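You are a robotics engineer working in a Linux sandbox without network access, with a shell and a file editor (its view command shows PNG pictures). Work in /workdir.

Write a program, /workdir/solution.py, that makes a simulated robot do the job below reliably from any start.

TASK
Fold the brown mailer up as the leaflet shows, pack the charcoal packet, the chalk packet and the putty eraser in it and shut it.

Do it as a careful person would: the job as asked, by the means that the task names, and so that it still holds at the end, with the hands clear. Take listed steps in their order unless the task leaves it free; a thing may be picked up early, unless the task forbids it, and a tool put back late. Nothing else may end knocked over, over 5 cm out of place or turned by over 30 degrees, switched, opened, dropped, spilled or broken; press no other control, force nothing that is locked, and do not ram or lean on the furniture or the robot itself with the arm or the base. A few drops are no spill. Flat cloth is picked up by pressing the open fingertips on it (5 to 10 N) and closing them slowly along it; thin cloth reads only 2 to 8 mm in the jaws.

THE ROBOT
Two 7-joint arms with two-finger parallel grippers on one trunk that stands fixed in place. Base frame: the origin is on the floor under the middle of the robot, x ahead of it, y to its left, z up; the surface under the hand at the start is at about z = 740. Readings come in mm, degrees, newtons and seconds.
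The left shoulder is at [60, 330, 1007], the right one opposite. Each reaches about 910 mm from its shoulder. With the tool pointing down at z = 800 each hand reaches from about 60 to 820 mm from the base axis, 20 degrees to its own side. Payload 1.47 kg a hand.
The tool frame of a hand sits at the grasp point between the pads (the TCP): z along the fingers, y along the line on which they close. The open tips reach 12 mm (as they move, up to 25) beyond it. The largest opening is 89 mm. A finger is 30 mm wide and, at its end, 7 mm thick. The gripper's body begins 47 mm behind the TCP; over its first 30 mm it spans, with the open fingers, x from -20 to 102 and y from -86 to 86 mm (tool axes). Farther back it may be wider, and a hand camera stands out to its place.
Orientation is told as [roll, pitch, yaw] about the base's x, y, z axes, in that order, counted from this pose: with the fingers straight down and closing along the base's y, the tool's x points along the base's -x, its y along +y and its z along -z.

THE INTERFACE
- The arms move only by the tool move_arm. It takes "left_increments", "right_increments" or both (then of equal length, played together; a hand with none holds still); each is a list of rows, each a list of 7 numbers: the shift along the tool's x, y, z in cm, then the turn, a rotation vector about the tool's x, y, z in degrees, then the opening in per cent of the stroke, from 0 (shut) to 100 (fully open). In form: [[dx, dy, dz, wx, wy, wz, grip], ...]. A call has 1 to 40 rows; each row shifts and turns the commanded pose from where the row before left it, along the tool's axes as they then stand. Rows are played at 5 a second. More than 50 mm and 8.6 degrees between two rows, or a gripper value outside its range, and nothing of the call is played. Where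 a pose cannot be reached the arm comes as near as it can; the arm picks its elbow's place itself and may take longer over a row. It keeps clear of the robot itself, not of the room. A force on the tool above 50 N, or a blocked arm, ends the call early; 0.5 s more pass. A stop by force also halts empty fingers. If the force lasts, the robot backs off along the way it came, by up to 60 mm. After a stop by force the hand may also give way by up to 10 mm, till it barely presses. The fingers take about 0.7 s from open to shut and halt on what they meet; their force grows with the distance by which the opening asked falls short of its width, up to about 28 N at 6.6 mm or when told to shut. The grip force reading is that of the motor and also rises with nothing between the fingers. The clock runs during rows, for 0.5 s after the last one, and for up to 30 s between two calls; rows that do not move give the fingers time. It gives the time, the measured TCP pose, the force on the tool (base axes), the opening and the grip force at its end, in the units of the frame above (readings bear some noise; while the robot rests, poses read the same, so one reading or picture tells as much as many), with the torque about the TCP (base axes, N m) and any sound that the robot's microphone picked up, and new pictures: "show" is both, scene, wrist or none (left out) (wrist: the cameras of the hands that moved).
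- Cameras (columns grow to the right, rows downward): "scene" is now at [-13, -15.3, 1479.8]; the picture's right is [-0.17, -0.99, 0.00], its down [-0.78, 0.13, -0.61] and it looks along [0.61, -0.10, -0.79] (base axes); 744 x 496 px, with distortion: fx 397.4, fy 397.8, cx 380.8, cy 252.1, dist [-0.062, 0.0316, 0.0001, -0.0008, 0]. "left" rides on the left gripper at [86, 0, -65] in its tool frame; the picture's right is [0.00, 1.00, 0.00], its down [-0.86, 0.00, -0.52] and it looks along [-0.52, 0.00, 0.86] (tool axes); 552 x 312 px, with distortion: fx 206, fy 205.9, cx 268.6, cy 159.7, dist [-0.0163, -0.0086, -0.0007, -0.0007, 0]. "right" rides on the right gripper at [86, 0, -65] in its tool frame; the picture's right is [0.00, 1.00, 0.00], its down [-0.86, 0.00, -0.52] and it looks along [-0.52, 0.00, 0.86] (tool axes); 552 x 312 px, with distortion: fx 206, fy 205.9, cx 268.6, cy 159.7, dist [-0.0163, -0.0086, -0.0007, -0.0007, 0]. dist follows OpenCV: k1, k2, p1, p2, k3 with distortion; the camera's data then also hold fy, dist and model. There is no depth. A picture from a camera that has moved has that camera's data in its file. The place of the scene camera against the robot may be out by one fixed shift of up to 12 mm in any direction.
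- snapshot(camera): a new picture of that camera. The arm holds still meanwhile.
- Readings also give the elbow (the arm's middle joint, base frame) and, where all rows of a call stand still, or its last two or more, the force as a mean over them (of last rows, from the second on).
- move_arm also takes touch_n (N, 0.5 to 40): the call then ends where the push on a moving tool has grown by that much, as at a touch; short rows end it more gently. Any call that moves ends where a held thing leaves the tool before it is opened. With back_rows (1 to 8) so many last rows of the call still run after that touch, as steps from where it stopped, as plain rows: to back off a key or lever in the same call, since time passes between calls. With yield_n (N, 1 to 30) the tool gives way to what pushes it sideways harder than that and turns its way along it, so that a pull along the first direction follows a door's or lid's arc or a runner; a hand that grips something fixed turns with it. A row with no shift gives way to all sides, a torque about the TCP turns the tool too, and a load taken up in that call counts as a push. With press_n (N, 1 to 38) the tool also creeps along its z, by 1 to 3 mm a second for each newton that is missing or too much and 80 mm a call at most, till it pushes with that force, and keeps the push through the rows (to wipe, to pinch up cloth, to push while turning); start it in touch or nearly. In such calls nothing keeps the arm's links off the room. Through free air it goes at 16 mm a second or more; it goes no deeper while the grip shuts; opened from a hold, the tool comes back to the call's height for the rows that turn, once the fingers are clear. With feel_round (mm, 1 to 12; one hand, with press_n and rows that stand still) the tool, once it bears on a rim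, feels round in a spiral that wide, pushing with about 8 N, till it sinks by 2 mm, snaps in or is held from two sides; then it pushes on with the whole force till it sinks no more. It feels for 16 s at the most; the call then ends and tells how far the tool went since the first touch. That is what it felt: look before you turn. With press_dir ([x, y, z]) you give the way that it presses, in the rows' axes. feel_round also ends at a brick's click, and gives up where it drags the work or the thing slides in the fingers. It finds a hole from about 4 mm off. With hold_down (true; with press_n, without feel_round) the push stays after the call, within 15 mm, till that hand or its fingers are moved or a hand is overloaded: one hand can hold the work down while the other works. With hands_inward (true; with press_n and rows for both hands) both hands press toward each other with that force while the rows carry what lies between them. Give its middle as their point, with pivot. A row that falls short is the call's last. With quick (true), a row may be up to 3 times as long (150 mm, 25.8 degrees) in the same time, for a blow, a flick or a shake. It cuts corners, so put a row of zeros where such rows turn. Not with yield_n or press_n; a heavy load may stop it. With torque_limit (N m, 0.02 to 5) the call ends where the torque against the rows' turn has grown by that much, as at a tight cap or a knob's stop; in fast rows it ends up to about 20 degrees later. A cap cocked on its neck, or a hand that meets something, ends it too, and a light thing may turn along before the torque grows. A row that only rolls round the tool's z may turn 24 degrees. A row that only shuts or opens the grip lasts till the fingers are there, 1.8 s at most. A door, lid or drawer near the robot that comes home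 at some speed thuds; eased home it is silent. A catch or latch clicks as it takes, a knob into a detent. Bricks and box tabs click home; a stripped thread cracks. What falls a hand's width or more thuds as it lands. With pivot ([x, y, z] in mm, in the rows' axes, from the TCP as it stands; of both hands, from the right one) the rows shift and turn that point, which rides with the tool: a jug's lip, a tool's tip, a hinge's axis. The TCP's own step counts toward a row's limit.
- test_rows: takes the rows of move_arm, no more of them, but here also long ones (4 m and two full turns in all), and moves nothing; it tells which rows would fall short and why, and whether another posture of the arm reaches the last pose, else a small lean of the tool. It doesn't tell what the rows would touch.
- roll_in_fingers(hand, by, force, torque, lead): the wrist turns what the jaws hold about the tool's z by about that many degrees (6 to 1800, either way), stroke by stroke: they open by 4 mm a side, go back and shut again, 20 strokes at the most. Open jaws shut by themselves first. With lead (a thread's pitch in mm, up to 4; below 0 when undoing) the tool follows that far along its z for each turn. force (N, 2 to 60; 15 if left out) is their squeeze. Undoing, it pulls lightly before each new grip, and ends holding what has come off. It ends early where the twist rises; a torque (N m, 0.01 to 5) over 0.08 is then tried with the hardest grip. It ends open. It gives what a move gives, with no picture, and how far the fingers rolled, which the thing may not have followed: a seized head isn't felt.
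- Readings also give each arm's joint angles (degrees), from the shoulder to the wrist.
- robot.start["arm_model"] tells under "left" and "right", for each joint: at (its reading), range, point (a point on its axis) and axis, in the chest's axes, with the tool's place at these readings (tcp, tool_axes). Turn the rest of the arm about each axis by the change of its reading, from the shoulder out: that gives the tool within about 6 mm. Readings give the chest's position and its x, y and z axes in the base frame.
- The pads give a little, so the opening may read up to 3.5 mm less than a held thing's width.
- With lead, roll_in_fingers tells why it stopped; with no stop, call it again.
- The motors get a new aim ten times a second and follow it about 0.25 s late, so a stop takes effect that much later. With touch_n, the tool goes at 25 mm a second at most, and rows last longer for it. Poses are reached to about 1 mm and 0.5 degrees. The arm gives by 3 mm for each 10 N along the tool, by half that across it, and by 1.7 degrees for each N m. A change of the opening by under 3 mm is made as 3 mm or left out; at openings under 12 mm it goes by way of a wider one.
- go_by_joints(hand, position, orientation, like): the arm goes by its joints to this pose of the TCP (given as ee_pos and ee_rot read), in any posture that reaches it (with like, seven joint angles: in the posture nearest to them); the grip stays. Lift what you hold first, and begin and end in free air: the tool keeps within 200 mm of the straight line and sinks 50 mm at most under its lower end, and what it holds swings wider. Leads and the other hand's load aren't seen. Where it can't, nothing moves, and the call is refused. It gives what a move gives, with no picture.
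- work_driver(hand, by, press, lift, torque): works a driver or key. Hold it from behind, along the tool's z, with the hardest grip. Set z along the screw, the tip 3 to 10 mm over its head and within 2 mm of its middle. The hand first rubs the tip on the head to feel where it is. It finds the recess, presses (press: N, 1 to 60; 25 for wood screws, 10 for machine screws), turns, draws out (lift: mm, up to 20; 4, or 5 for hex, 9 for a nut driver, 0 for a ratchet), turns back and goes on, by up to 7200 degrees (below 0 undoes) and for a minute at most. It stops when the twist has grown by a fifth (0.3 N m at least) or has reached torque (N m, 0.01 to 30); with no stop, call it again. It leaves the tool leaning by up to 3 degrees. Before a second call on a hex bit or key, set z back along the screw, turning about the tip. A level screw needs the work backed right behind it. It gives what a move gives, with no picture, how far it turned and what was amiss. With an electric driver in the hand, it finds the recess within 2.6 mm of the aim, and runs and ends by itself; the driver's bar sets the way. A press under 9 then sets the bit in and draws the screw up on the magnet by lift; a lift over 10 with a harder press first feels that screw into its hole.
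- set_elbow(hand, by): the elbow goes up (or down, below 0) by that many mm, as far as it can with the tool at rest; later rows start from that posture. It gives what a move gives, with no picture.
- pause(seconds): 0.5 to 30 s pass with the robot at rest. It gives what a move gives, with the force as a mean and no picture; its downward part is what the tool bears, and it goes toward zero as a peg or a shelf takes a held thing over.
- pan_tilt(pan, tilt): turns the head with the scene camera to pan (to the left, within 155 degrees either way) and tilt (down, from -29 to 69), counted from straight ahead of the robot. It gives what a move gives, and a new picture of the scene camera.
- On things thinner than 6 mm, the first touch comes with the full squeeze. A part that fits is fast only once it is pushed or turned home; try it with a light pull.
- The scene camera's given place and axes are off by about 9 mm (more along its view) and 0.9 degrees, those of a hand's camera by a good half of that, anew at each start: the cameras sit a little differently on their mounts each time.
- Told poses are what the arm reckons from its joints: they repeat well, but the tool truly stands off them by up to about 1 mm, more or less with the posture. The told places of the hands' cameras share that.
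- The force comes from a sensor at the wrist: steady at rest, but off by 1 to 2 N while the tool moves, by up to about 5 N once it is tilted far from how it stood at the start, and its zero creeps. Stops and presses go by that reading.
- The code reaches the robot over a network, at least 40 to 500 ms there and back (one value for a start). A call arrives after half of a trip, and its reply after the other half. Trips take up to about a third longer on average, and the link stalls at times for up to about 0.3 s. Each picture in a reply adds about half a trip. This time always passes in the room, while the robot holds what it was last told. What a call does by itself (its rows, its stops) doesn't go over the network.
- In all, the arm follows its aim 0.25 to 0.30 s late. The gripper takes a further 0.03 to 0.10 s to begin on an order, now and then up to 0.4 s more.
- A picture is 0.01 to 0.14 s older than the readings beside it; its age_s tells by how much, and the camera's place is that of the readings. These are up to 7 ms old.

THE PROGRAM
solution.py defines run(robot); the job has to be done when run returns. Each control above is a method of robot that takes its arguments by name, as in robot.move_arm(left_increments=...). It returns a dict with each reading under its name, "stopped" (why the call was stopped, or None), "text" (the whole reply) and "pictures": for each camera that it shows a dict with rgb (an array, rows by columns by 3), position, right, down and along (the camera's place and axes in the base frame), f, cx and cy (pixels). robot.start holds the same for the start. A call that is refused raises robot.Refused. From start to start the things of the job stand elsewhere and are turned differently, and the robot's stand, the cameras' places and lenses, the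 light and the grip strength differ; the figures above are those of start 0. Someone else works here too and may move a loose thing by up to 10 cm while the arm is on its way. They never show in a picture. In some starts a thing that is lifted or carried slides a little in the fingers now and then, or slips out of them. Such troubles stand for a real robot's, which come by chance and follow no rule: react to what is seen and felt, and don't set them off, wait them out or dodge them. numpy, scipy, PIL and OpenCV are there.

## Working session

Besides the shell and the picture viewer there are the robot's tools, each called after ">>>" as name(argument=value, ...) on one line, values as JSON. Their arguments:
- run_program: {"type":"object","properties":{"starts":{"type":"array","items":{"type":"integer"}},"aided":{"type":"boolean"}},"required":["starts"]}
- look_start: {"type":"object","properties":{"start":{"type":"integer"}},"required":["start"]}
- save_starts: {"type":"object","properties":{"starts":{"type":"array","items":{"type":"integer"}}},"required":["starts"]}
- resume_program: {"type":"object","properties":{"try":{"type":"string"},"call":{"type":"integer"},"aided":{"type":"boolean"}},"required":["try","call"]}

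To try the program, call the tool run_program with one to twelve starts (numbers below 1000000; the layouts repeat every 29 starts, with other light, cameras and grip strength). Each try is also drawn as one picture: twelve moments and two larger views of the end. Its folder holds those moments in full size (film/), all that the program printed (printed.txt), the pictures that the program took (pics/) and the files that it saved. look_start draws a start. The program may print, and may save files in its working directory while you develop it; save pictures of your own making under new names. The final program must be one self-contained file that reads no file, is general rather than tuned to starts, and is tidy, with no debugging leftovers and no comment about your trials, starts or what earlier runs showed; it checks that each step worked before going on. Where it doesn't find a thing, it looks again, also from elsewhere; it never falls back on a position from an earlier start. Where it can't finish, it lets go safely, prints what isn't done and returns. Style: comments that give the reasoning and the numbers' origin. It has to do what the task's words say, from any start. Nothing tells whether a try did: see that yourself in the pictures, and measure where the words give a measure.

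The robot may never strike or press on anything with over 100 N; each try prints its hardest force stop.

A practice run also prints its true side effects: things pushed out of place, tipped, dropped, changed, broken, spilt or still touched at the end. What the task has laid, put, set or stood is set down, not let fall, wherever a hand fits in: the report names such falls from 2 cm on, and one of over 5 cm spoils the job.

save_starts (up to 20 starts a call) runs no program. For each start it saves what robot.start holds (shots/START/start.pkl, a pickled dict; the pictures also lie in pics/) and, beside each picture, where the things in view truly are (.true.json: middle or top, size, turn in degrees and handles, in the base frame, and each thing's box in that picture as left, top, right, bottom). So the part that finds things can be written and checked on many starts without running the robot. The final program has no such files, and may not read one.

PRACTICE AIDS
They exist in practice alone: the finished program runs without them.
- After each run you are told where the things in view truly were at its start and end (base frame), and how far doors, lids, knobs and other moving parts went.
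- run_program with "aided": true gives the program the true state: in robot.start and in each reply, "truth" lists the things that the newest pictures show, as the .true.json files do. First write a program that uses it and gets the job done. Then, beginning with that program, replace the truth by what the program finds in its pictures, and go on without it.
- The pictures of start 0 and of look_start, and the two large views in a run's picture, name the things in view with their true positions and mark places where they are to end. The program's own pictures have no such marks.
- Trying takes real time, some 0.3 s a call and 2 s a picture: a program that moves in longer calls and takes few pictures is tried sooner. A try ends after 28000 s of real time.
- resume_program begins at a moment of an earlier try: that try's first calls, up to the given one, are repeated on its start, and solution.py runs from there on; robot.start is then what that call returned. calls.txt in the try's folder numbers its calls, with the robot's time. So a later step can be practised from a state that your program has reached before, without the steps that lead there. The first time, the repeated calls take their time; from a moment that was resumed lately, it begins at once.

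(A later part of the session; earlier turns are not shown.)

>>> run_program(starts=[654,86,616,316,7,21,36,28], aided=true)

```text
start 654: the program ran to its end; ended at 622 s after 301 calls; force stops 0; side effects: none; picture: runs/104_start654/film.png
truly, at the start (base frame, mm): brown mailer middle [440.0, 212.0, 741.0], turned -86.0 degrees; charcoal packet middle [608.0, -323.0, 757.0], turned -135.0 degrees; brown mailer inside top [444.0, 212.0, 743.0], turned -86.0 degrees; chalk packet middle [551.0, -258.0, 757.0], turned -139.0 degrees; putty eraser middle [496.0, -197.0, 757.0], turned -142.0 degrees; brown mailer right outer wall middle [449.0, 82.0, 741.0], turned to -0.0 degrees (shut 90.0, open 0.0); brown mailer right wall top middle [452.0, 42.0, 741.0], turned to 0.0 degrees (shut 90.0, open 0.0); brown mailer right front ear middle [362.0, 93.0, 741.0], turned to -0.0 degrees (shut 90.0, open 0.0); brown mailer right back ear middle [535.0, 105.0, 741.0], turned to 0.0 degrees (shut 90.0, open 0.0); brown mailer front wall middle [353.0, 205.0, 741.0], turned to -0.0 degrees (shut 90.0, open 0.0); brown mailer back wall middle [528.0, 218.0, 741.0], turned to -0.0 degrees (shut 90.0, open 0.0); brown mailer right inner wall middle [455.0, 3.0, 741.0], turned to 0.0 degrees (shut 90.0, open 0.0); brown mailer right lid wing middle [621.0, 115.0, 741.0], turned to 0.0 degrees (shut 90.0, open 0.0); brown mailer lid middle [614.0, 224.0, 741.0], turned to -0.0 degrees (shut 90.0, open 0.0); brown mailer left outer wall middle [431.0, 341.0, 741.0], turned to -0.0 degrees (shut 90.0, open 0.0); brown mailer left front ear middle [346.0, 318.0, 741.0], turned to -0.0 degrees (shut 90.0, open 0.0)
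truly, at the end (base frame, mm): brown mailer middle [441.0, 121.0, 741.0], turned -91.0 degrees; charcoal packet middle [608.0, -323.0, 757.0], turned -135.0 degrees; brown mailer inside top [445.0, 121.0, 743.0], turned -91.0 degrees; chalk packet middle [551.0, -258.0, 757.0], turned -139.0 degrees; putty eraser middle [496.0, -197.0, 757.0], turned -142.0 degrees; brown mailer left lid wing middle [496.0, 229.0, 863.0], turned to 0.0 degrees (shut 90.0, open 0.0); brown mailer right lid wing middle [491.0, 11.0, 863.0], turned to 0.1 degrees (shut 90.0, open 0.0); brown mailer tuck flap middle [494.0, 120.0, 947.0], turned to 0.1 degrees (shut 90.0, open 0.0); brown mailer left wall top middle [443.0, 211.0, 814.0], turned to 94.0 degrees (shut 90.0, open 0.0); brown mailer right wall top middle [439.0, 31.0, 814.0], turned to 91.1 degrees (shut 90.0, open 0.0); brown mailer left outer wall middle [443.0, 215.0, 778.0], turned to 89.6 degrees (shut 90.0, open 0.0); brown mailer left front ear middle [414.0, 212.0, 777.0], turned to 89.5 degrees (shut 90.0, open 0.0); brown mailer left inner wall middle [443.0, 208.0, 778.0], turned to 85.5 degrees (shut 90.0, open 0.0); brown mailer lid middle [494.0, 120.0, 864.0], turned to 0.5 degrees (shut 90.0, open 0.0); brown mailer left back ear middle [472.0, 211.0, 777.0], turned to 89.5 degrees (shut 90.0, open 0.0); brown mailer right outer wall middle [438.0, 28.0, 778.0], turned to 89.6 degrees (shut 90.0, open 0.0)
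truly, parts that move: brown mailer right outer wall turns from 90 (shut) to 0 (open) degrees: -0 at the start, -0 to 90.3 on the way, 89.6 at the end; brown mailer right wall top turns from 90 (shut) to 0 (open) degrees: 0 at the start, -0.3 to 99 on the way, 91.1 at the end; brown mailer right front ear turns from 90 (shut) to 0 (open) degrees: -0 at the start, -1.4 to 150.3 on the way, 89.5 at the end; brown mailer right back ear turns from 90 (shut) to 0 (open) degrees: 0 at the start, -3.7 to 137.6 on the way, 89.5 at the end; brown mailer front wall turns from 90 (shut) to 0 (open) degrees: -0 at the start, -0 to 134.3 on the way, 89.6 at the end; brown mailer back wall turns from 90 (shut) to 0 (open) degrees: -0 at the start, -0 to 89.6 on the way, 89.2 at the end; brown mailer right inner wall turns from 90 (shut) to 0 (open) degrees: 0 at the start, 0 to 108.8 on the way, 88.3 at the end; brown mailer right lid wing turns from 90 (shut) to 0 (open) degrees: 0 at the start, 0 to 0.1 on the way, 0.1 at the end
ALL DONE

start 86: the program ran to its end; ended at 622 s after 318 calls; force stops 0; side effects: none; picture: runs/104_start86/film.png
truly, at the start (base frame, mm): brown mailer middle [435.0, 245.0, 741.0], turned -113.0 degrees; charcoal packet middle [540.0, -259.0, 757.0], turned 116.0 degrees; brown mailer inside top [439.0, 243.0, 743.0], turned -113.0 degrees; chalk packet middle [619.0, -226.0, 757.0], turned 113.0 degrees; putty eraser middle [695.0, -194.0, 757.0], turned 109.0 degrees; brown mailer right outer wall middle [385.0, 125.0, 741.0], turned to -0.0 degrees (shut 90.0, open 0.0); brown mailer right back ear middle [471.0, 107.0, 741.0], turned to 0.0 degrees (shut 90.0, open 0.0); brown mailer back wall middle [516.0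, 211.0, 741.0], turned to -0.0 degrees (shut 90.0, open 0.0); brown mailer right wall top middle [369.0, 88.0, 741.0], turned to 0.0 degrees (shut 90.0, open 0.0); brown mailer right front ear middle [312.0, 174.0, 741.0], turned to -0.0 degrees (shut 90.0, open 0.0); brown mailer front wall middle [354.0, 279.0, 741.0], turned to -0.0 degrees (shut 90.0, open 0.0); brown mailer right inner wall middle [354.0, 52.0, 741.0], turned to 0.0 degrees (shut 90.0, open 0.0); brown mailer right lid wing middle [553.0, 77.0, 741.0], turned to 0.0 degrees (shut 90.0, open 0.0); brown mailer lid middle [596.0, 177.0, 741.0], turned to -0.0 degrees (shut 90.0, open 0.0); goods board middle [615.0, -228.0, 750.0], turned 113.0 degrees; brown mailer left back ear middle [558.0, 315.0, 741.0], turned to 0.0 degrees (shut 90.0, open 0.0)
truly, at the end (base frame, mm): brown mailer middle [447.0, 126.0, 741.0], turned -90.0 degrees; charcoal packet middle [540.0, -259.0, 757.0], turned 116.0 degrees; brown mailer inside top [451.0, 126.0, 743.0], turned -90.0 degrees; chalk packet middle [619.0, -226.0, 757.0], turned 113.0 degrees; putty eraser middle [695.0, -194.0, 757.0], turned 109.0 degrees; brown mailer left lid wing middle [500.0, 235.0, 863.0], turned to 0.1 degrees (shut 90.0, open 0.0); brown mailer right lid wing middle [500.0, 17.0, 863.0], turned to 0.0 degrees (shut 90.0, open 0.0); brown mailer tuck flap middle [501.0, 126.0, 947.0], turned to -0.0 degrees (shut 90.0, open 0.0); brown mailer left wall top middle [446.0, 216.0, 814.0], turned to 91.7 degrees (shut 90.0, open 0.0); brown mailer right wall top middle [447.0, 35.0, 814.0], turned to 91.3 degrees (shut 90.0, open 0.0); brown mailer left outer wall middle [446.0, 219.0, 778.0], turned to 89.6 degrees (shut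 90.0, open 0.0); brown mailer left front ear middle [417.0, 216.0, 777.0], turned to 89.4 degrees (shut 90.0, open 0.0); brown mailer left inner wall middle [446.0, 212.0, 779.0], turned to 87.7 degrees (shut 90.0, open 0.0); brown mailer lid middle [500.0, 126.0, 864.0], turned to 0.4 degrees (shut 90.0, open 0.0); brown mailer left back ear middle [476.0, 216.0, 777.0], turned to 89.4 degrees (shut 90.0, open 0.0); brown mailer right outer wall middle [447.0, 32.0, 778.0], turned to 89.6 degrees (shut 90.0, open 0.0)
truly, parts that move: brown mailer right outer wall turns from 90 (shut) to 0 (open) degrees: -0 at the start, -0 to 90.3 on the way, 89.6 at the end; brown mailer right back ear turns from 90 (shut) to 0 (open) degrees: 0 at the start, -3.7 to 140.7 on the way, 89.4 at the end; brown mailer back wall turns from 90 (shut) to 0 (open) degrees: -0 at the start, -0 to 88.9 on the way, 88.9 at the end; brown mailer right wall top turns from 90 (shut) to 0 (open) degrees: 0 at the start, -0.3 to 99.4 on the way, 91.3 at the end; brown mailer right front ear turns from 90 (shut) to 0 (open) degrees: -0 at the start, -1.4 to 151.4 on the way, 89.4 at the end; brown mailer front wall turns from 90 (shut) to 0 (open) degrees: -0 at the start, -0 to 133.3 on the way, 89 at the end; brown mailer right inner wall turns from 90 (shut) to 0 (open) degrees: 0 at the start, 0 to 109.6 on the way, 87.7 at the end; brown mailer right lid wing turns from 90 (shut) to 0 (open) degrees: 0 at the start, 0 to 0.1 on the way, 0 at the end
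ALL DONE

start 616: the program ran to its end; ended at 592 s after 312 calls; force stops 0; side effects: none; picture: runs/104_start616/film.png
truly, at the start (base frame, mm): brown mailer middle [299.0, 194.0, 741.0], turned -82.0 degrees; charcoal packet middle [462.0, -105.0, 757.0], turned 15.0 degrees; brown mailer inside top [303.0, 195.0, 743.0], turned -82.0 degrees; chalk packet middle [480.0, -189.0, 757.0], turned 12.0 degrees; putty eraser middle [497.0, -269.0, 757.0], turned 9.0 degrees; goods board middle [479.0, -185.0, 750.0], turned 12.0 degrees; brown mailer right lid wing middle [486.0, 111.0, 741.0], turned to 0.0 degrees (shut 90.0, open 0.0); brown mailer right back ear middle [401.0, 95.0, 741.0], turned to 0.0 degrees (shut 90.0, open 0.0); brown mailer lid middle [472.0, 219.0, 741.0], turned to -0.0 degrees (shut 90.0, open 0.0); brown mailer back wall middle [386.0, 207.0, 741.0], turned to -0.0 degrees (shut 90.0, open 0.0); brown mailer tuck flap middle [554.0, 231.0, 741.0], turned to -0.0 degrees (shut 90.0, open 0.0); brown mailer right outer wall middle [317.0, 65.0, 741.0], turned to -0.0 degrees (shut 90.0, open 0.0); brown mailer right wall top middle [323.0, 26.0, 741.0], turned to 0.0 degrees (shut 90.0, open 0.0); brown mailer left lid wing middle [455.0, 326.0, 741.0], turned to 0.0 degrees (shut 90.0, open 0.0); brown mailer right inner wall middle [329.0, -13.0, 741.0], turned to 0.0 degrees (shut 90.0, open 0.0); brown mailer left back ear middle [369.0, 318.0, 741.0], turned to 0.0 degrees (shut 90.0, open 0.0)
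truly, at the end (base frame, mm): brown mailer middle [419.0, 211.0, 741.0], turned -91.0 degrees; charcoal packet middle [463.0, -104.0, 757.0], turned 15.0 degrees; brown mailer inside top [423.0, 211.0, 743.0], turned -91.0 degrees; chalk packet middle [480.0, -189.0, 757.0], turned 12.0 degrees; putty eraser middle [497.0, -269.0, 757.0], turned 9.0 degrees; brown mailer left lid wing middle [474.0, 319.0, 863.0], turned to 0.2 degrees (shut 90.0, open 0.0); brown mailer right lid wing middle [471.0, 101.0, 863.0], turned to 0.1 degrees (shut 90.0, open 0.0); brown mailer tuck flap middle [474.0, 210.0, 947.0], turned to 0.2 degrees (shut 90.0, open 0.0); brown mailer left wall top middle [421.0, 301.0, 814.0], turned to 92.6 degrees (shut 90.0, open 0.0); brown mailer right wall top middle [418.0, 121.0, 815.0], turned to 90.2 degrees (shut 90.0, open 0.0); brown mailer left outer wall middle [421.0, 304.0, 778.0], turned to 89.6 degrees (shut 90.0, open 0.0); brown mailer left front ear middle [391.0, 301.0, 777.0], turned to 89.5 degrees (shut 90.0, open 0.0); brown mailer left inner wall middle [420.0, 297.0, 779.0], turned to 86.8 degrees (shut 90.0, open 0.0); brown mailer lid middle [473.0, 210.0, 864.0], turned to 0.4 degrees (shut 90.0, open 0.0); brown mailer left back ear middle [450.0, 301.0, 777.0], turned to 89.5 degrees (shut 90.0, open 0.0); brown mailer right outer wall middle [418.0, 117.0, 778.0], turned to 89.6 degrees (shut 90.0, open 0.0)
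truly, parts that move: brown mailer right lid wing turns from 90 (shut) to 0 (open) degrees: 0 at the start, 0 to 0.1 on the way, 0.1 at the end; brown mailer right back ear turns from 90 (shut) to 0 (open) degrees: 0 at the start, -3.6 to 139.3 on the way, 89.4 at the end; brown mailer lid turns from 90 (shut) to 0 (open) degrees: -0 at the start, -0.4 to 9.2 on the way, 0.4 at the end; brown mailer back wall turns from 90 (shut) to 0 (open) degrees: -0 at the start, -0 to 89.1 on the way, 89 at the end; brown mailer tuck flap turns from 90 (shut) to 0 (open) degrees: -0 at the start, -0 to 0.2 on the way, 0.2 at the end; brown mailer right outer wall turns from 90 (shut) to 0 (open) degrees: -0 at the start, -0 to 90.3 on the way, 89.6 at the end; brown mailer right wall top turns from 90 (shut) to 0 (open) degrees: 0 at the start, -0.3 to 99.1 on the way, 90.2 at the end; brown mailer left lid wing turns from 90 (shut) to 0 (open) degrees: 0 at the start, 0 to 0.2 on the way, 0.2 at the end
ALL DONE

start 316: the program ran to its end; ended at 595 s after 315 calls; force stops 0; side effects: none; picture: runs/104_start316/film.png
truly, at the start (base frame, mm): brown mailer middle [328.0, 266.0, 741.0], turned -90.0 degrees; charcoal packet middle [429.0, -275.0, 757.0], turned -139.0 degrees; brown mailer inside top [332.0, 266.0, 743.0], turned -90.0 degrees; chalk packet middle [376.0, -207.0, 757.0], turned -142.0 degrees; putty eraser middle [326.0, -142.0, 757.0], turned -146.0 degrees; goods board middle [379.0, -210.0, 750.0], turned -142.0 degrees; brown mailer back wall middle [416.0, 266.0, 741.0], turned to -0.0 degrees (shut 90.0, open 0.0); brown mailer right back ear middle [414.0, 153.0, 741.0], turned to 0.0 degrees (shut 90.0, open 0.0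); brown mailer lid middle [502.0, 265.0, 741.0], turned to -0.0 degrees (shut 90.0, open 0.0); brown mailer right outer wall middle [327.0, 136.0, 741.0], turned to -0.0 degrees (shut 90.0, open 0.0); brown mailer right lid wing middle [501.0, 156.0, 741.0], turned to 0.0 degrees (shut 90.0, open 0.0); brown mailer right wall top middle [327.0, 96.0, 741.0], turned to 0.0 degrees (shut 90.0, open 0.0); brown mailer left back ear middle [415.0, 379.0, 741.0], turned to 0.0 degrees (shut 90.0, open 0.0); brown mailer front wall middle [240.0, 267.0, 741.0], turned to -0.0 degrees (shut 90.0, open 0.0); brown mailer left lid wing middle [502.0, 374.0, 741.0], turned to 0.0 degrees (shut 90.0, open 0.0); brown mailer right front ear middle [241.0, 154.0, 741.0], turned to -0.0 degrees (shut 90.0, open 0.0)
truly, at the end (base frame, mm): brown mailer middle [438.0, 160.0, 741.0], turned -81.0 degrees; charcoal packet middle [429.0, -275.0, 757.0], turned -139.0 degrees; brown mailer inside top [442.0, 160.0, 743.0], turned -81.0 degrees; chalk packet middle [376.0, -207.0, 757.0], turned -142.0 degrees; putty eraser middle [326.0, -142.0, 757.0], turned -146.0 degrees; brown mailer left lid wing middle [473.0, 276.0, 863.0], turned to 0.4 degrees (shut 90.0, open 0.0); brown mailer right lid wing middle [508.0, 61.0, 863.0], turned to 0.1 degrees (shut 90.0, open 0.0); brown mailer tuck flap middle [491.0, 168.0, 947.0], turned to 0.1 degrees (shut 90.0, open 0.0); brown mailer left wall top middle [423.0, 249.0, 814.0], turned to 93.3 degrees (shut 90.0, open 0.0); brown mailer right wall top middle [452.0, 71.0, 815.0], turned to 89.1 degrees (shut 90.0, open 0.0); brown mailer lid middle [490.0, 168.0, 864.0], turned to 0.3 degrees (shut 90.0, open 0.0); brown mailer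 left outer wall middle [423.0, 252.0, 778.0], turned to 89.6 degrees (shut 90.0, open 0.0); brown mailer left inner wall middle [424.0, 245.0, 779.0], turned to 86.1 degrees (shut 90.0, open 0.0); brown mailer left back ear middle [452.0, 253.0, 777.0], turned to 89.5 degrees (shut 90.0, open 0.0); brown mailer left front ear middle [395.0, 244.0, 777.0], turned to 89.5 degrees (shut 90.0, open 0.0); brown mailer right outer wall middle [453.0, 67.0, 778.0], turned to 89.6 degrees (shut 90.0, open 0.0)
truly, parts that move: brown mailer back wall turns from 90 (shut) to 0 (open) degrees: -0 at the start, -0 to 90.7 on the way, 89.1 at the end; brown mailer right back ear turns from 90 (shut) to 0 (open) degrees: 0 at the start, -4.4 to 144.6 on the way, 89.5 at the end; brown mailer lid turns from 90 (shut) to 0 (open) degrees: -0 at the start, -0.5 to 11.6 on the way, 0.3 at the end; brown mailer right outer wall turns from 90 (shut) to 0 (open) degrees: -0 at the start, -0 to 90.3 on the way, 89.6 at the end; brown mailer right lid wing turns from 90 (shut) to 0 (open) degrees: 0 at the start, 0 to 0.1 on the way, 0.1 at the end; brown mailer right wall top turns from 90 (shut) to 0 (open) degrees: 0 at the start, -0.3 to 98.9 on the way, 89.1 at the end; brown mailer left back ear turns from 90 (shut) to 0 (open) degrees: 0 at the start, -1.2 to 136.9 on the way, 89.5 at the end; brown mailer front wall turns from 90 (shut) to 0 (open) degrees: -0 at the start, -0 to 134.3 on the way, 89.4 at the end
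ALL DONE

start 7: the program ran to its end; ended at 644 s after 309 calls; force stops 0; side effects: none; picture: runs/104_start7/film.png
truly, at the start (base frame, mm): brown mailer middle [299.0, 194.0, 741.0], turned -82.0 degrees; charcoal packet middle [462.0, -105.0, 757.0], turned 15.0 degrees; brown mailer inside top [303.0, 195.0, 743.0], turned -82.0 degrees; chalk packet middle [480.0, -189.0, 757.0], turned 12.0 degrees; putty eraser middle [497.0, -269.0, 757.0], turned 9.0 degrees; brown mailer lid middle [472.0, 219.0, 741.0], turned to -0.0 degrees (shut 90.0, open 0.0); brown mailer left lid wing middle [455.0, 326.0, 741.0], turned to 0.0 degrees (shut 90.0, open 0.0); goods board middle [479.0, -185.0, 750.0], turned 12.0 degrees; brown mailer tuck flap middle [554.0, 231.0, 741.0], turned to -0.0 degrees (shut 90.0, open 0.0); brown mailer back wall middle [386.0, 207.0, 741.0], turned to -0.0 degrees (shut 90.0, open 0.0); brown mailer left back ear middle [369.0, 318.0, 741.0], turned to 0.0 degrees (shut 90.0, open 0.0); brown mailer right lid wing middle [486.0, 111.0, 741.0], turned to 0.0 degrees (shut 90.0, open 0.0); brown mailer right back ear middle [401.0, 95.0, 741.0], turned to 0.0 degrees (shut 90.0, open 0.0); brown mailer left outer wall middle [281.0, 323.0, 741.0], turned to -0.0 degrees (shut 90.0, open 0.0); brown mailer left wall top middle [275.0, 362.0, 741.0], turned to 0.0 degrees (shut 90.0, open 0.0); mailer leaflet middle [759.0, 194.0, 873.0], turned -88.0 degrees
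truly, at the end (base frame, mm): brown mailer middle [402.0, 203.0, 741.0], turned -89.0 degrees; charcoal packet middle [463.0, -103.0, 757.0], turned 15.0 degrees; brown mailer inside top [406.0, 203.0, 743.0], turned -89.0 degrees; chalk packet middle [480.0, -189.0, 757.0], turned 12.0 degrees; putty eraser middle [497.0, -269.0, 757.0], turned 9.0 degrees; brown mailer left lid wing middle [451.0, 313.0, 863.0], turned to 0.2 degrees (shut 90.0, open 0.0); brown mailer right lid wing middle [454.0, 95.0, 863.0], turned to 0.0 degrees (shut 90.0, open 0.0); brown mailer tuck flap middle [450.0, 204.0, 947.0], turned to 1.3 degrees (shut 90.0, open 0.0); brown mailer left wall top middle [401.0, 293.0, 814.0], turned to 92.6 degrees (shut 90.0, open 0.0); brown mailer right wall top middle [403.0, 113.0, 815.0], turned to 89.2 degrees (shut 90.0, open 0.0); brown mailer left outer wall middle [401.0, 297.0, 778.0], turned to 89.6 degrees (shut 90.0, open 0.0); brown mailer lid middle [452.0, 204.0, 864.0], turned to 0.5 degrees (shut 90.0, open 0.0); brown mailer left front ear middle [372.0, 293.0, 777.0], turned to 89.5 degrees (shut 90.0, open 0.0); brown mailer left inner wall middle [401.0, 289.0, 779.0], turned to 86.8 degrees (shut 90.0, open 0.0); brown mailer left back ear middle [429.0, 294.0, 776.0], turned to 89.5 degrees (shut 90.0, open 0.0); brown mailer right outer wall middle [403.0, 109.0, 778.0], turned to 89.6 degrees (shut 90.0, open 0.0)
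truly, parts that move: brown mailer lid turns from 90 (shut) to 0 (open) degrees: -0 at the start, -0.4 to 6.2 on the way, 0.5 at the end; brown mailer left lid wing turns from 90 (shut) to 0 (open) degrees: 0 at the start, 0 to 0.2 on the way, 0.2 at the end; brown mailer tuck flap turns from 90 (shut) to 0 (open) degrees: -0 at the start, -0 to 1.3 on the way, 1.3 at the end; brown mailer back wall turns from 90 (shut) to 0 (open) degrees: -0 at the start, -0 to 89.2 on the way, 89.1 at the end; brown mailer left back ear turns from 90 (shut) to 0 (open) degrees: 0 at the start, -0.6 to 137.6 on the way, 89.5 at the end; brown mailer right lid wing turns from 90 (shut) to 0 (open) degrees: 0 at the start, 0 to 0.1 on the way, 0 at the end; brown mailer right back ear turns from 90 (shut) to 0 (open) degrees: 0 at the start, -1.1 to 135 on the way, 89.5 at the end; brown mailer left outer wall turns from 90 (shut) to 0 (open) degrees: -0 at the start, -0 to 90.2 on the way, 89.6 at the end
ALL DONE

start 21: the program ran to its end; ended at 676 s after 313 calls; force stops 0; side effects: none; picture: runs/104_start21/film.png
truly, at the start (base frame, mm): brown mailer middle [482.0, 220.0, 741.0], turned -105.0 degrees; charcoal packet middle [572.0, -239.0, 757.0], turned 145.0 degrees; brown mailer inside top [485.0, 218.0, 743.0], turned -105.0 degrees; chalk packet middle [626.0, -171.0, 757.0], turned 142.0 degrees; putty eraser middle [676.0, -107.0, 757.0], turned 138.0 degrees; brown mailer front wall middle [397.0, 243.0, 741.0], turned to -0.0 degrees (shut 90.0, open 0.0); brown mailer left outer wall middle [516.0, 345.0, 741.0], turned to -0.0 degrees (shut 90.0, open 0.0); brown mailer back wall middle [567.0, 196.0, 741.0], turned to -0.0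 degrees (shut 90.0, open 0.0); brown mailer left front ear middle [428.0, 351.0, 741.0], turned to -0.0 degrees (shut 90.0, open 0.0); brown mailer left back ear middle [595.0, 305.0, 741.0], turned to 0.0 degrees (shut 90.0, open 0.0); brown mailer left wall top middle [527.0, 383.0, 741.0], turned to 0.0 degrees (shut 90.0, open 0.0); brown mailer right front ear middle [368.0, 134.0, 741.0], turned to -0.0 degrees (shut 90.0, open 0.0); brown mailer right outer wall middle [447.0, 94.0, 741.0], turned to -0.0 degrees (shut 90.0, open 0.0); brown mailer right back ear middle [535.0, 88.0, 741.0], turned to 0.0 degrees (shut 90.0, open 0.0); brown mailer left inner wall middle [537.0, 421.0, 741.0], turned to 0.0 degrees (shut 90.0, open 0.0); brown mailer lid middle [650.0, 173.0, 741.0], turned to -0.0 degrees (shut 90.0, open 0.0)
truly, at the end (base frame, mm): brown mailer middle [444.0, 181.0, 741.0], turned -86.0 degrees; charcoal packet middle [572.0, -239.0, 757.0], turned 145.0 degrees; brown mailer inside top [448.0, 181.0, 743.0], turned -86.0 degrees; chalk packet middle [626.0, -171.0, 757.0], turned 142.0 degrees; putty eraser middle [676.0, -107.0, 757.0], turned 138.0 degrees; brown mailer left lid wing middle [488.0, 293.0, 863.0], turned to 0.9 degrees (shut 90.0, open 0.0); brown mailer right lid wing middle [504.0, 76.0, 863.0], turned to 0.1 degrees (shut 90.0, open 0.0); brown mailer tuck flap middle [497.0, 185.0, 947.0], turned to 0.1 degrees (shut 90.0, open 0.0); brown mailer left wall top middle [437.0, 271.0, 814.0], turned to 92.5 degrees (shut 90.0, open 0.0); brown mailer right wall top middle [450.0, 91.0, 815.0], turned to 88.8 degrees (shut 90.0, open 0.0); brown mailer left outer wall middle [437.0, 274.0, 778.0], turned to 89.6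 degrees (shut 90.0, open 0.0); brown mailer left front ear middle [408.0, 269.0, 777.0], turned to 89.5 degrees (shut 90.0, open 0.0); brown mailer left inner wall middle [437.0, 267.0, 779.0], turned to 87.0 degrees (shut 90.0, open 0.0); brown mailer lid middle [496.0, 185.0, 864.0], turned to 0.4 degrees (shut 90.0, open 0.0); brown mailer left back ear middle [466.0, 273.0, 777.0], turned to 89.5 degrees (shut 90.0, open 0.0); brown mailer right outer wall middle [450.0, 87.0, 778.0], turned to 89.6 degrees (shut 90.0, open 0.0)
truly, parts that move: brown mailer front wall turns from 90 (shut) to 0 (open) degrees: -0 at the start, -0 to 134.9 on the way, 89.5 at the end; brown mailer left outer wall turns from 90 (shut) to 0 (open) degrees: -0 at the start, -0 to 90.2 on the way, 89.6 at the end; brown mailer back wall turns from 90 (shut) to 0 (open) degrees: -0 at the start, -0 to 89.2 on the way, 89.2 at the end; brown mailer left front ear turns from 90 (shut) to 0 (open) degrees: -0 at the start, -1.5 to 139.6 on the way, 89.5 at the end; brown mailer left back ear turns from 90 (shut) to 0 (open) degrees: 0 at the start, -1.3 to 137.2 on the way, 89.5 at the end; brown mailer left wall top turns from 90 (shut) to 0 (open) degrees: 0 at the start, -0.1 to 99.2 on the way, 92.5 at the end; brown mailer right front ear turns from 90 (shut) to 0 (open) degrees: -0 at the start, -1.5 to 150.1 on the way, 89.5 at the end; brown mailer right outer wall turns from 90 (shut) to 0 (open) degrees: -0 at the start, -0.2 to 90.3 on the way, 89.6 at the end
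ALL DONE

start 36: the program ran to its end; ended at 572 s after 307 calls; force stops 0; side effects: none; picture: runs/104_start36/film.png
truly, at the start (base frame, mm): brown mailer middle [299.0, 194.0, 741.0], turned -82.0 degrees; charcoal packet middle [462.0, -105.0, 757.0], turned 15.0 degrees; brown mailer inside top [303.0, 195.0, 743.0], turned -82.0 degrees; chalk packet middle [480.0, -189.0, 757.0], turned 12.0 degrees; putty eraser middle [497.0, -269.0, 757.0], turned 9.0 degrees; brown mailer right lid wing middle [486.0, 111.0, 741.0], turned to 0.0 degrees (shut 90.0, open 0.0); brown mailer lid middle [472.0, 219.0, 741.0], turned to -0.0 degrees (shut 90.0, open 0.0); brown mailer back wall middle [386.0, 207.0, 741.0], turned to -0.0 degrees (shut 90.0, open 0.0); brown mailer right back ear middle [401.0, 95.0, 741.0], turned to 0.0 degrees (shut 90.0, open 0.0); brown mailer tuck flap middle [554.0, 231.0, 741.0], turned to -0.0 degrees (shut 90.0, open 0.0); goods board middle [479.0, -185.0, 750.0], turned 12.0 degrees; brown mailer left lid wing middle [455.0, 326.0, 741.0], turned to 0.0 degrees (shut 90.0, open 0.0); brown mailer right outer wall middle [317.0, 65.0, 741.0], turned to -0.0 degrees (shut 90.0, open 0.0); brown mailer left back ear middle [369.0, 318.0, 741.0], turned to 0.0 degrees (shut 90.0, open 0.0); brown mailer right wall top middle [323.0, 26.0, 741.0], turned to 0.0 degrees (shut 90.0, open 0.0); mailer leaflet middle [759.0, 194.0, 873.0], turned -88.0 degrees
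truly, at the end (base frame, mm): brown mailer middle [421.0, 211.0, 741.0], turned -90.0 degrees; charcoal packet middle [463.0, -104.0, 757.0], turned 15.0 degrees; brown mailer inside top [425.0, 211.0, 743.0], turned -90.0 degrees; chalk packet middle [480.0, -189.0, 757.0], turned 12.0 degrees; putty eraser middle [497.0, -269.0, 757.0], turned 9.0 degrees; brown mailer left lid wing middle [473.0, 321.0, 863.0], turned to 1.0 degrees (shut 90.0, open 0.0); brown mailer right lid wing middle [476.0, 103.0, 863.0], turned to 0.1 degrees (shut 90.0, open 0.0); brown mailer tuck flap middle [476.0, 212.0, 947.0], turned to 0.0 degrees (shut 90.0, open 0.0); brown mailer left wall top middle [421.0, 301.0, 814.0], turned to 92.2 degrees (shut 90.0, open 0.0); brown mailer right wall top middle [422.0, 121.0, 815.0], turned to 89.9 degrees (shut 90.0, open 0.0); brown mailer left outer wall middle [421.0, 305.0, 778.0], turned to 89.6 degrees (shut 90.0, open 0.0); brown mailer left front ear middle [391.0, 301.0, 777.0], turned to 89.5 degrees (shut 90.0, open 0.0); brown mailer left inner wall middle [421.0, 298.0, 779.0], turned to 87.3 degrees (shut 90.0, open 0.0); brown mailer lid middle [475.0, 212.0, 864.0], turned to 0.5 degrees (shut 90.0, open 0.0); brown mailer left back ear middle [450.0, 302.0, 777.0], turned to 89.5 degrees (shut 90.0, open 0.0); brown mailer right outer wall middle [422.0, 118.0, 778.0], turned to 89.6 degrees (shut 90.0, open 0.0)
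truly, parts that move: brown mailer right lid wing turns from 90 (shut) to 0 (open) degrees: 0 at the start, 0 to 0.1 on the way, 0.1 at the end; brown mailer lid turns from 90 (shut) to 0 (open) degrees: -0 at the start, -0.4 to 11.2 on the way, 0.5 at the end; brown mailer back wall turns from 90 (shut) to 0 (open) degrees: -0 at the start, -0 to 88.9 on the way, 88.9 at the end; brown mailer right back ear turns from 90 (shut) to 0 (open) degrees: 0 at the start, -4.4 to 137.5 on the way, 89.4 at the end; brown mailer tuck flap turns from 90 (shut) to 0 (open) degrees: -0 at the start, -0 to -0 on the way, 0 at the end; brown mailer left lid wing turns from 90 (shut) to 0 (open) degrees: 0 at the start, 0 to 1.1 on the way, 1 at the end; brown mailer right outer wall turns from 90 (shut) to 0 (open) degrees: -0 at the start, -0 to 90.2 on the way, 89.6 at the end; brown mailer left back ear turns from 90 (shut) to 0 (open) degrees: 0 at the start, -1.1 to 135.8 on the way, 89.5 at the end
ALL DONE

start 28: the program ran to its end; ended at 629 s after 316 calls; force stops 0; side effects: none; picture: runs/104_start28/film.png
truly, at the start (base frame, mm): brown mailer middle [435.0, 245.0, 741.0], turned -113.0 degrees; charcoal packet middle [540.0, -259.0, 757.0], turned 116.0 degrees; brown mailer inside top [439.0, 243.0, 743.0], turned -113.0 degrees; chalk packet middle [619.0, -226.0, 757.0], turned 113.0 degrees; putty eraser middle [695.0, -194.0, 757.0], turned 109.0 degrees; goods board middle [615.0, -228.0, 750.0], turned 113.0 degrees; brown mailer right outer wall middle [385.0, 125.0, 741.0], turned to -0.0 degrees (shut 90.0, open 0.0); brown mailer right wall top middle [369.0, 88.0, 741.0], turned to 0.0 degrees (shut 90.0, open 0.0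); brown mailer right front ear middle [312.0, 174.0, 741.0], turned to -0.0 degrees (shut 90.0, open 0.0); brown mailer right inner wall middle [354.0, 52.0, 741.0], turned to 0.0 degrees (shut 90.0, open 0.0); brown mailer right back ear middle [471.0, 107.0, 741.0], turned to 0.0 degrees (shut 90.0, open 0.0); brown mailer front wall middle [354.0, 279.0, 741.0], turned to -0.0 degrees (shut 90.0, open 0.0); brown mailer back wall middle [516.0, 211.0, 741.0], turned to -0.0 degrees (shut 90.0, open 0.0); brown mailer right lid wing middle [553.0, 77.0, 741.0], turned to 0.0 degrees (shut 90.0, open 0.0); brown mailer lid middle [596.0, 177.0, 741.0], turned to -0.0 degrees (shut 90.0, open 0.0); brown mailer left front ear middle [399.0, 382.0, 741.0], turned to -0.0 degrees (shut 90.0, open 0.0)
truly, at the end (base frame, mm): brown mailer middle [451.0, 125.0, 741.0], turned -88.0 degrees; charcoal packet middle [540.0, -260.0, 757.0], turned 116.0 degrees; brown mailer inside top [455.0, 125.0, 743.0], turned -88.0 degrees; chalk packet middle [619.0, -226.0, 757.0], turned 113.0 degrees; putty eraser middle [695.0, -194.0, 757.0], turned 109.0 degrees; brown mailer left lid wing middle [499.0, 236.0, 863.0], turned to 0.4 degrees (shut 90.0, open 0.0); brown mailer right lid wing middle [507.0, 18.0, 863.0], turned to 0.1 degrees (shut 90.0, open 0.0); brown mailer tuck flap middle [504.0, 127.0, 947.0], turned to 0.2 degrees (shut 90.0, open 0.0); brown mailer left wall top middle [447.0, 215.0, 814.0], turned to 92.7 degrees (shut 90.0, open 0.0); brown mailer right wall top middle [454.0, 35.0, 815.0], turned to 89.9 degrees (shut 90.0, open 0.0); brown mailer left outer wall middle [447.0, 218.0, 778.0], turned to 89.6 degrees (shut 90.0, open 0.0); brown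 mailer left front ear middle [418.0, 214.0, 777.0], turned to 89.4 degrees (shut 90.0, open 0.0); brown mailer left inner wall middle [447.0, 211.0, 779.0], turned to 86.8 degrees (shut 90.0, open 0.0); brown mailer lid middle [503.0, 127.0, 864.0], turned to 0.5 degrees (shut 90.0, open 0.0); brown mailer left back ear middle [476.0, 216.0, 777.0], turned to 89.4 degrees (shut 90.0, open 0.0); brown mailer right outer wall middle [454.0, 32.0, 778.0], turned to 89.6 degrees (shut 90.0, open 0.0)
truly, parts that move: brown mailer right outer wall turns from 90 (shut) to 0 (open) degrees: -0 at the start, -0 to 90.3 on the way, 89.6 at the end; brown mailer right wall top turns from 90 (shut) to 0 (open) degrees: 0 at the start, -0.3 to 98.9 on the way, 89.9 at the end; brown mailer right front ear turns from 90 (shut) to 0 (open) degrees: -0 at the start, -0.5 to 146.3 on the way, 89.5 at the end; brown mailer right inner wall turns from 90 (shut) to 0 (open) degrees: 0 at the start, 0 to 109 on the way, 89.5 at the end; brown mailer right back ear turns from 90 (shut) to 0 (open) degrees: 0 at the start, -4.7 to 141.3 on the way, 89.5 at the end; brown mailer front wall turns from 90 (shut) to 0 (open) degrees: -0 at the start, -0 to 134.5 on the way, 89.3 at the end; brown mailer back wall turns from 90 (shut) to 0 (open) degrees: -0 at the start, -0 to 90.6 on the way, 89.2 at the end; brown mailer right lid wing turns from 90 (shut) to 0 (open) degrees: 0 at the start, 0 to 0.1 on the way, 0.1 at the end
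ALL DONE
```

```bash
cd /workdir && for r in runs/104_*; do echo "== $r"; grep -E "DRAWN|TROUBLE|click|left the tool|STRAIN" $r/log.txt | cut -c1-150; done
```

```text
== runs/104_start21
[49] STRAIN r 12 swing < prepare < fold_front_wall < wrapped
   >119 move stopped in row 3 (right hand): the held thing left the tool; the commanded pose is now the measured one
DRAWN 82: est B84.1 F89.6 true B83.7 F89.2 tip[89.8  2.4  9.3] F[-1.4 -1.   5.2]
DRAWN 88: est B88.5 F88.5 true B88.1 F89.0 tip[88.5  2.3 10. ] F[0.1 0.2 5.8]
   >272 move heard: click
   >304 move heard: click
== runs/104_start28
[49] STRAIN r 12 swing < prepare < fold_front_wall < wrapped
   >121 move stopped in row 3 (right hand): the held thing left the tool; the commanded pose is now the measured one
DRAWN 82: est B82.2 F86.5 true B81.6 F86.1 tip[92.1  3.2 11.6] F[-2.1  0.9  6.2]
DRAWN 88: est B90.0 F88.3 true B90.2 F89.0 tip[89.3  1.8 10.2] F[1.2 0.1 5.6]
   >271 move stopped in row 10 (right hand): the held thing left the tool; the commanded pose is now the measured one
   >274 move heard: click
   >306 move heard: click
== runs/104_start316
[42] STRAIN r 12 swing < prepare < fold_front_wall < wrapped
   >113 move stopped in row 2 (right hand): the held thing left the tool; the commanded pose is now the measured one
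DRAWN 82: est B82.2 F86.3 true B81.9 F85.8 tip[90.9  3.1 12.9] F[-2.   0.3  7.7]
DRAWN 88: est B89.9 F89.0 true B90.1 F89.4 tip[89.1  2.9  9.8] F[ 1.2 -0.4  6.4]
   >270 move stopped in row 10 (right hand): the held thing left the tool; the commanded pose is now the measured one
   >274 move heard: click
   >306 move heard: click
== runs/104_start36
[42] STRAIN r 12 swing < prepare < fold_front_wall < wrapped
   >113 move stopped in row 3 (right hand): the held thing left the tool; the commanded pose is now the measured one
DRAWN 82: est B83.3 F87.8 true B83.0 F86.7 tip[91.3  2.3 10.7] F[-1.3  0.5  5.1]
DRAWN 88: est B87.3 F89.8 true B86.4 F84.7 tip[90.   2.6 14.2] F[0.1 1.  3.1]
   >266 move heard: click
   >298 move heard: click
== runs/104_start616
[42] STRAIN r 12 swing < prepare < fold_front_wall < wrapped
   >114 move stopped in row 2 (right hand): the held thing left the tool; the commanded pose is now the measured one
DRAWN 82: est B82.7 F87.2 true B82.0 F87.1 tip[90.9  2.  10. ] F[-0.7  1.5  6.8]
DRAWN 88: est B89.3 F89.4 true B88.5 F88.3 tip[90.3  2.4 11.8] F[0.9 0.8 3.9]
   >271 move heard: click
   >303 move heard: click
== runs/104_start654
[42] STRAIN r 12 swing < prepare < fold_front_wall < wrapped
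   >113 move stopped in row 4 (right hand): the held thing left the tool; the commanded pose is now the measured one
DRAWN 82: est B83.2 F86.8 true B82.8 F86.3 tip[90.9  0.  11.2] F[-2.2  0.2  6.6]
DRAWN 88: est B89.1 F89.1 true B88.7 F89.1 tip[90.2  3.4 10. ] F[0.7 0.4 7.7]
   >260 move heard: click
   >292 move heard: click
== runs/104_start7
[42] STRAIN r 12 swing < prepare < fold_front_wall < wrapped
   >114 move stopped in row 4 (right hand): the held thing left the tool; the commanded pose is now the measured one
DRAWN 82: est B81.9 F86.9 true B81.0 F87.4 tip[91.2  2.   9.2] F[-1.5  1.2  6.4]
DRAWN 88: est B89.2 F89.9 true B89.0 F90.6 tip[91.1  3.6 10.3] F[-0.1 -0.3  3.1]
   >268 move heard: click
   >300 move heard: click
== runs/104_start86
[49] STRAIN r 12 swing < prepare < fold_front_wall < wrapped
   >119 move stopped in row 2 (right hand): the held thing left the tool; the commanded pose is now the measured one
DRAWN 82: est B82.4 F88.0 true B82.4 F88.1 tip[91.9  4.  10.5] F[-1.9  1.1  6.8]
DRAWN 88: est B87.5 F87.8 true B87.9 F87.9 tip[89.3  3.  10.4] F[ 0.1 -0.8  4.6]
   >277 move heard: click
   >309 move heard: click
```

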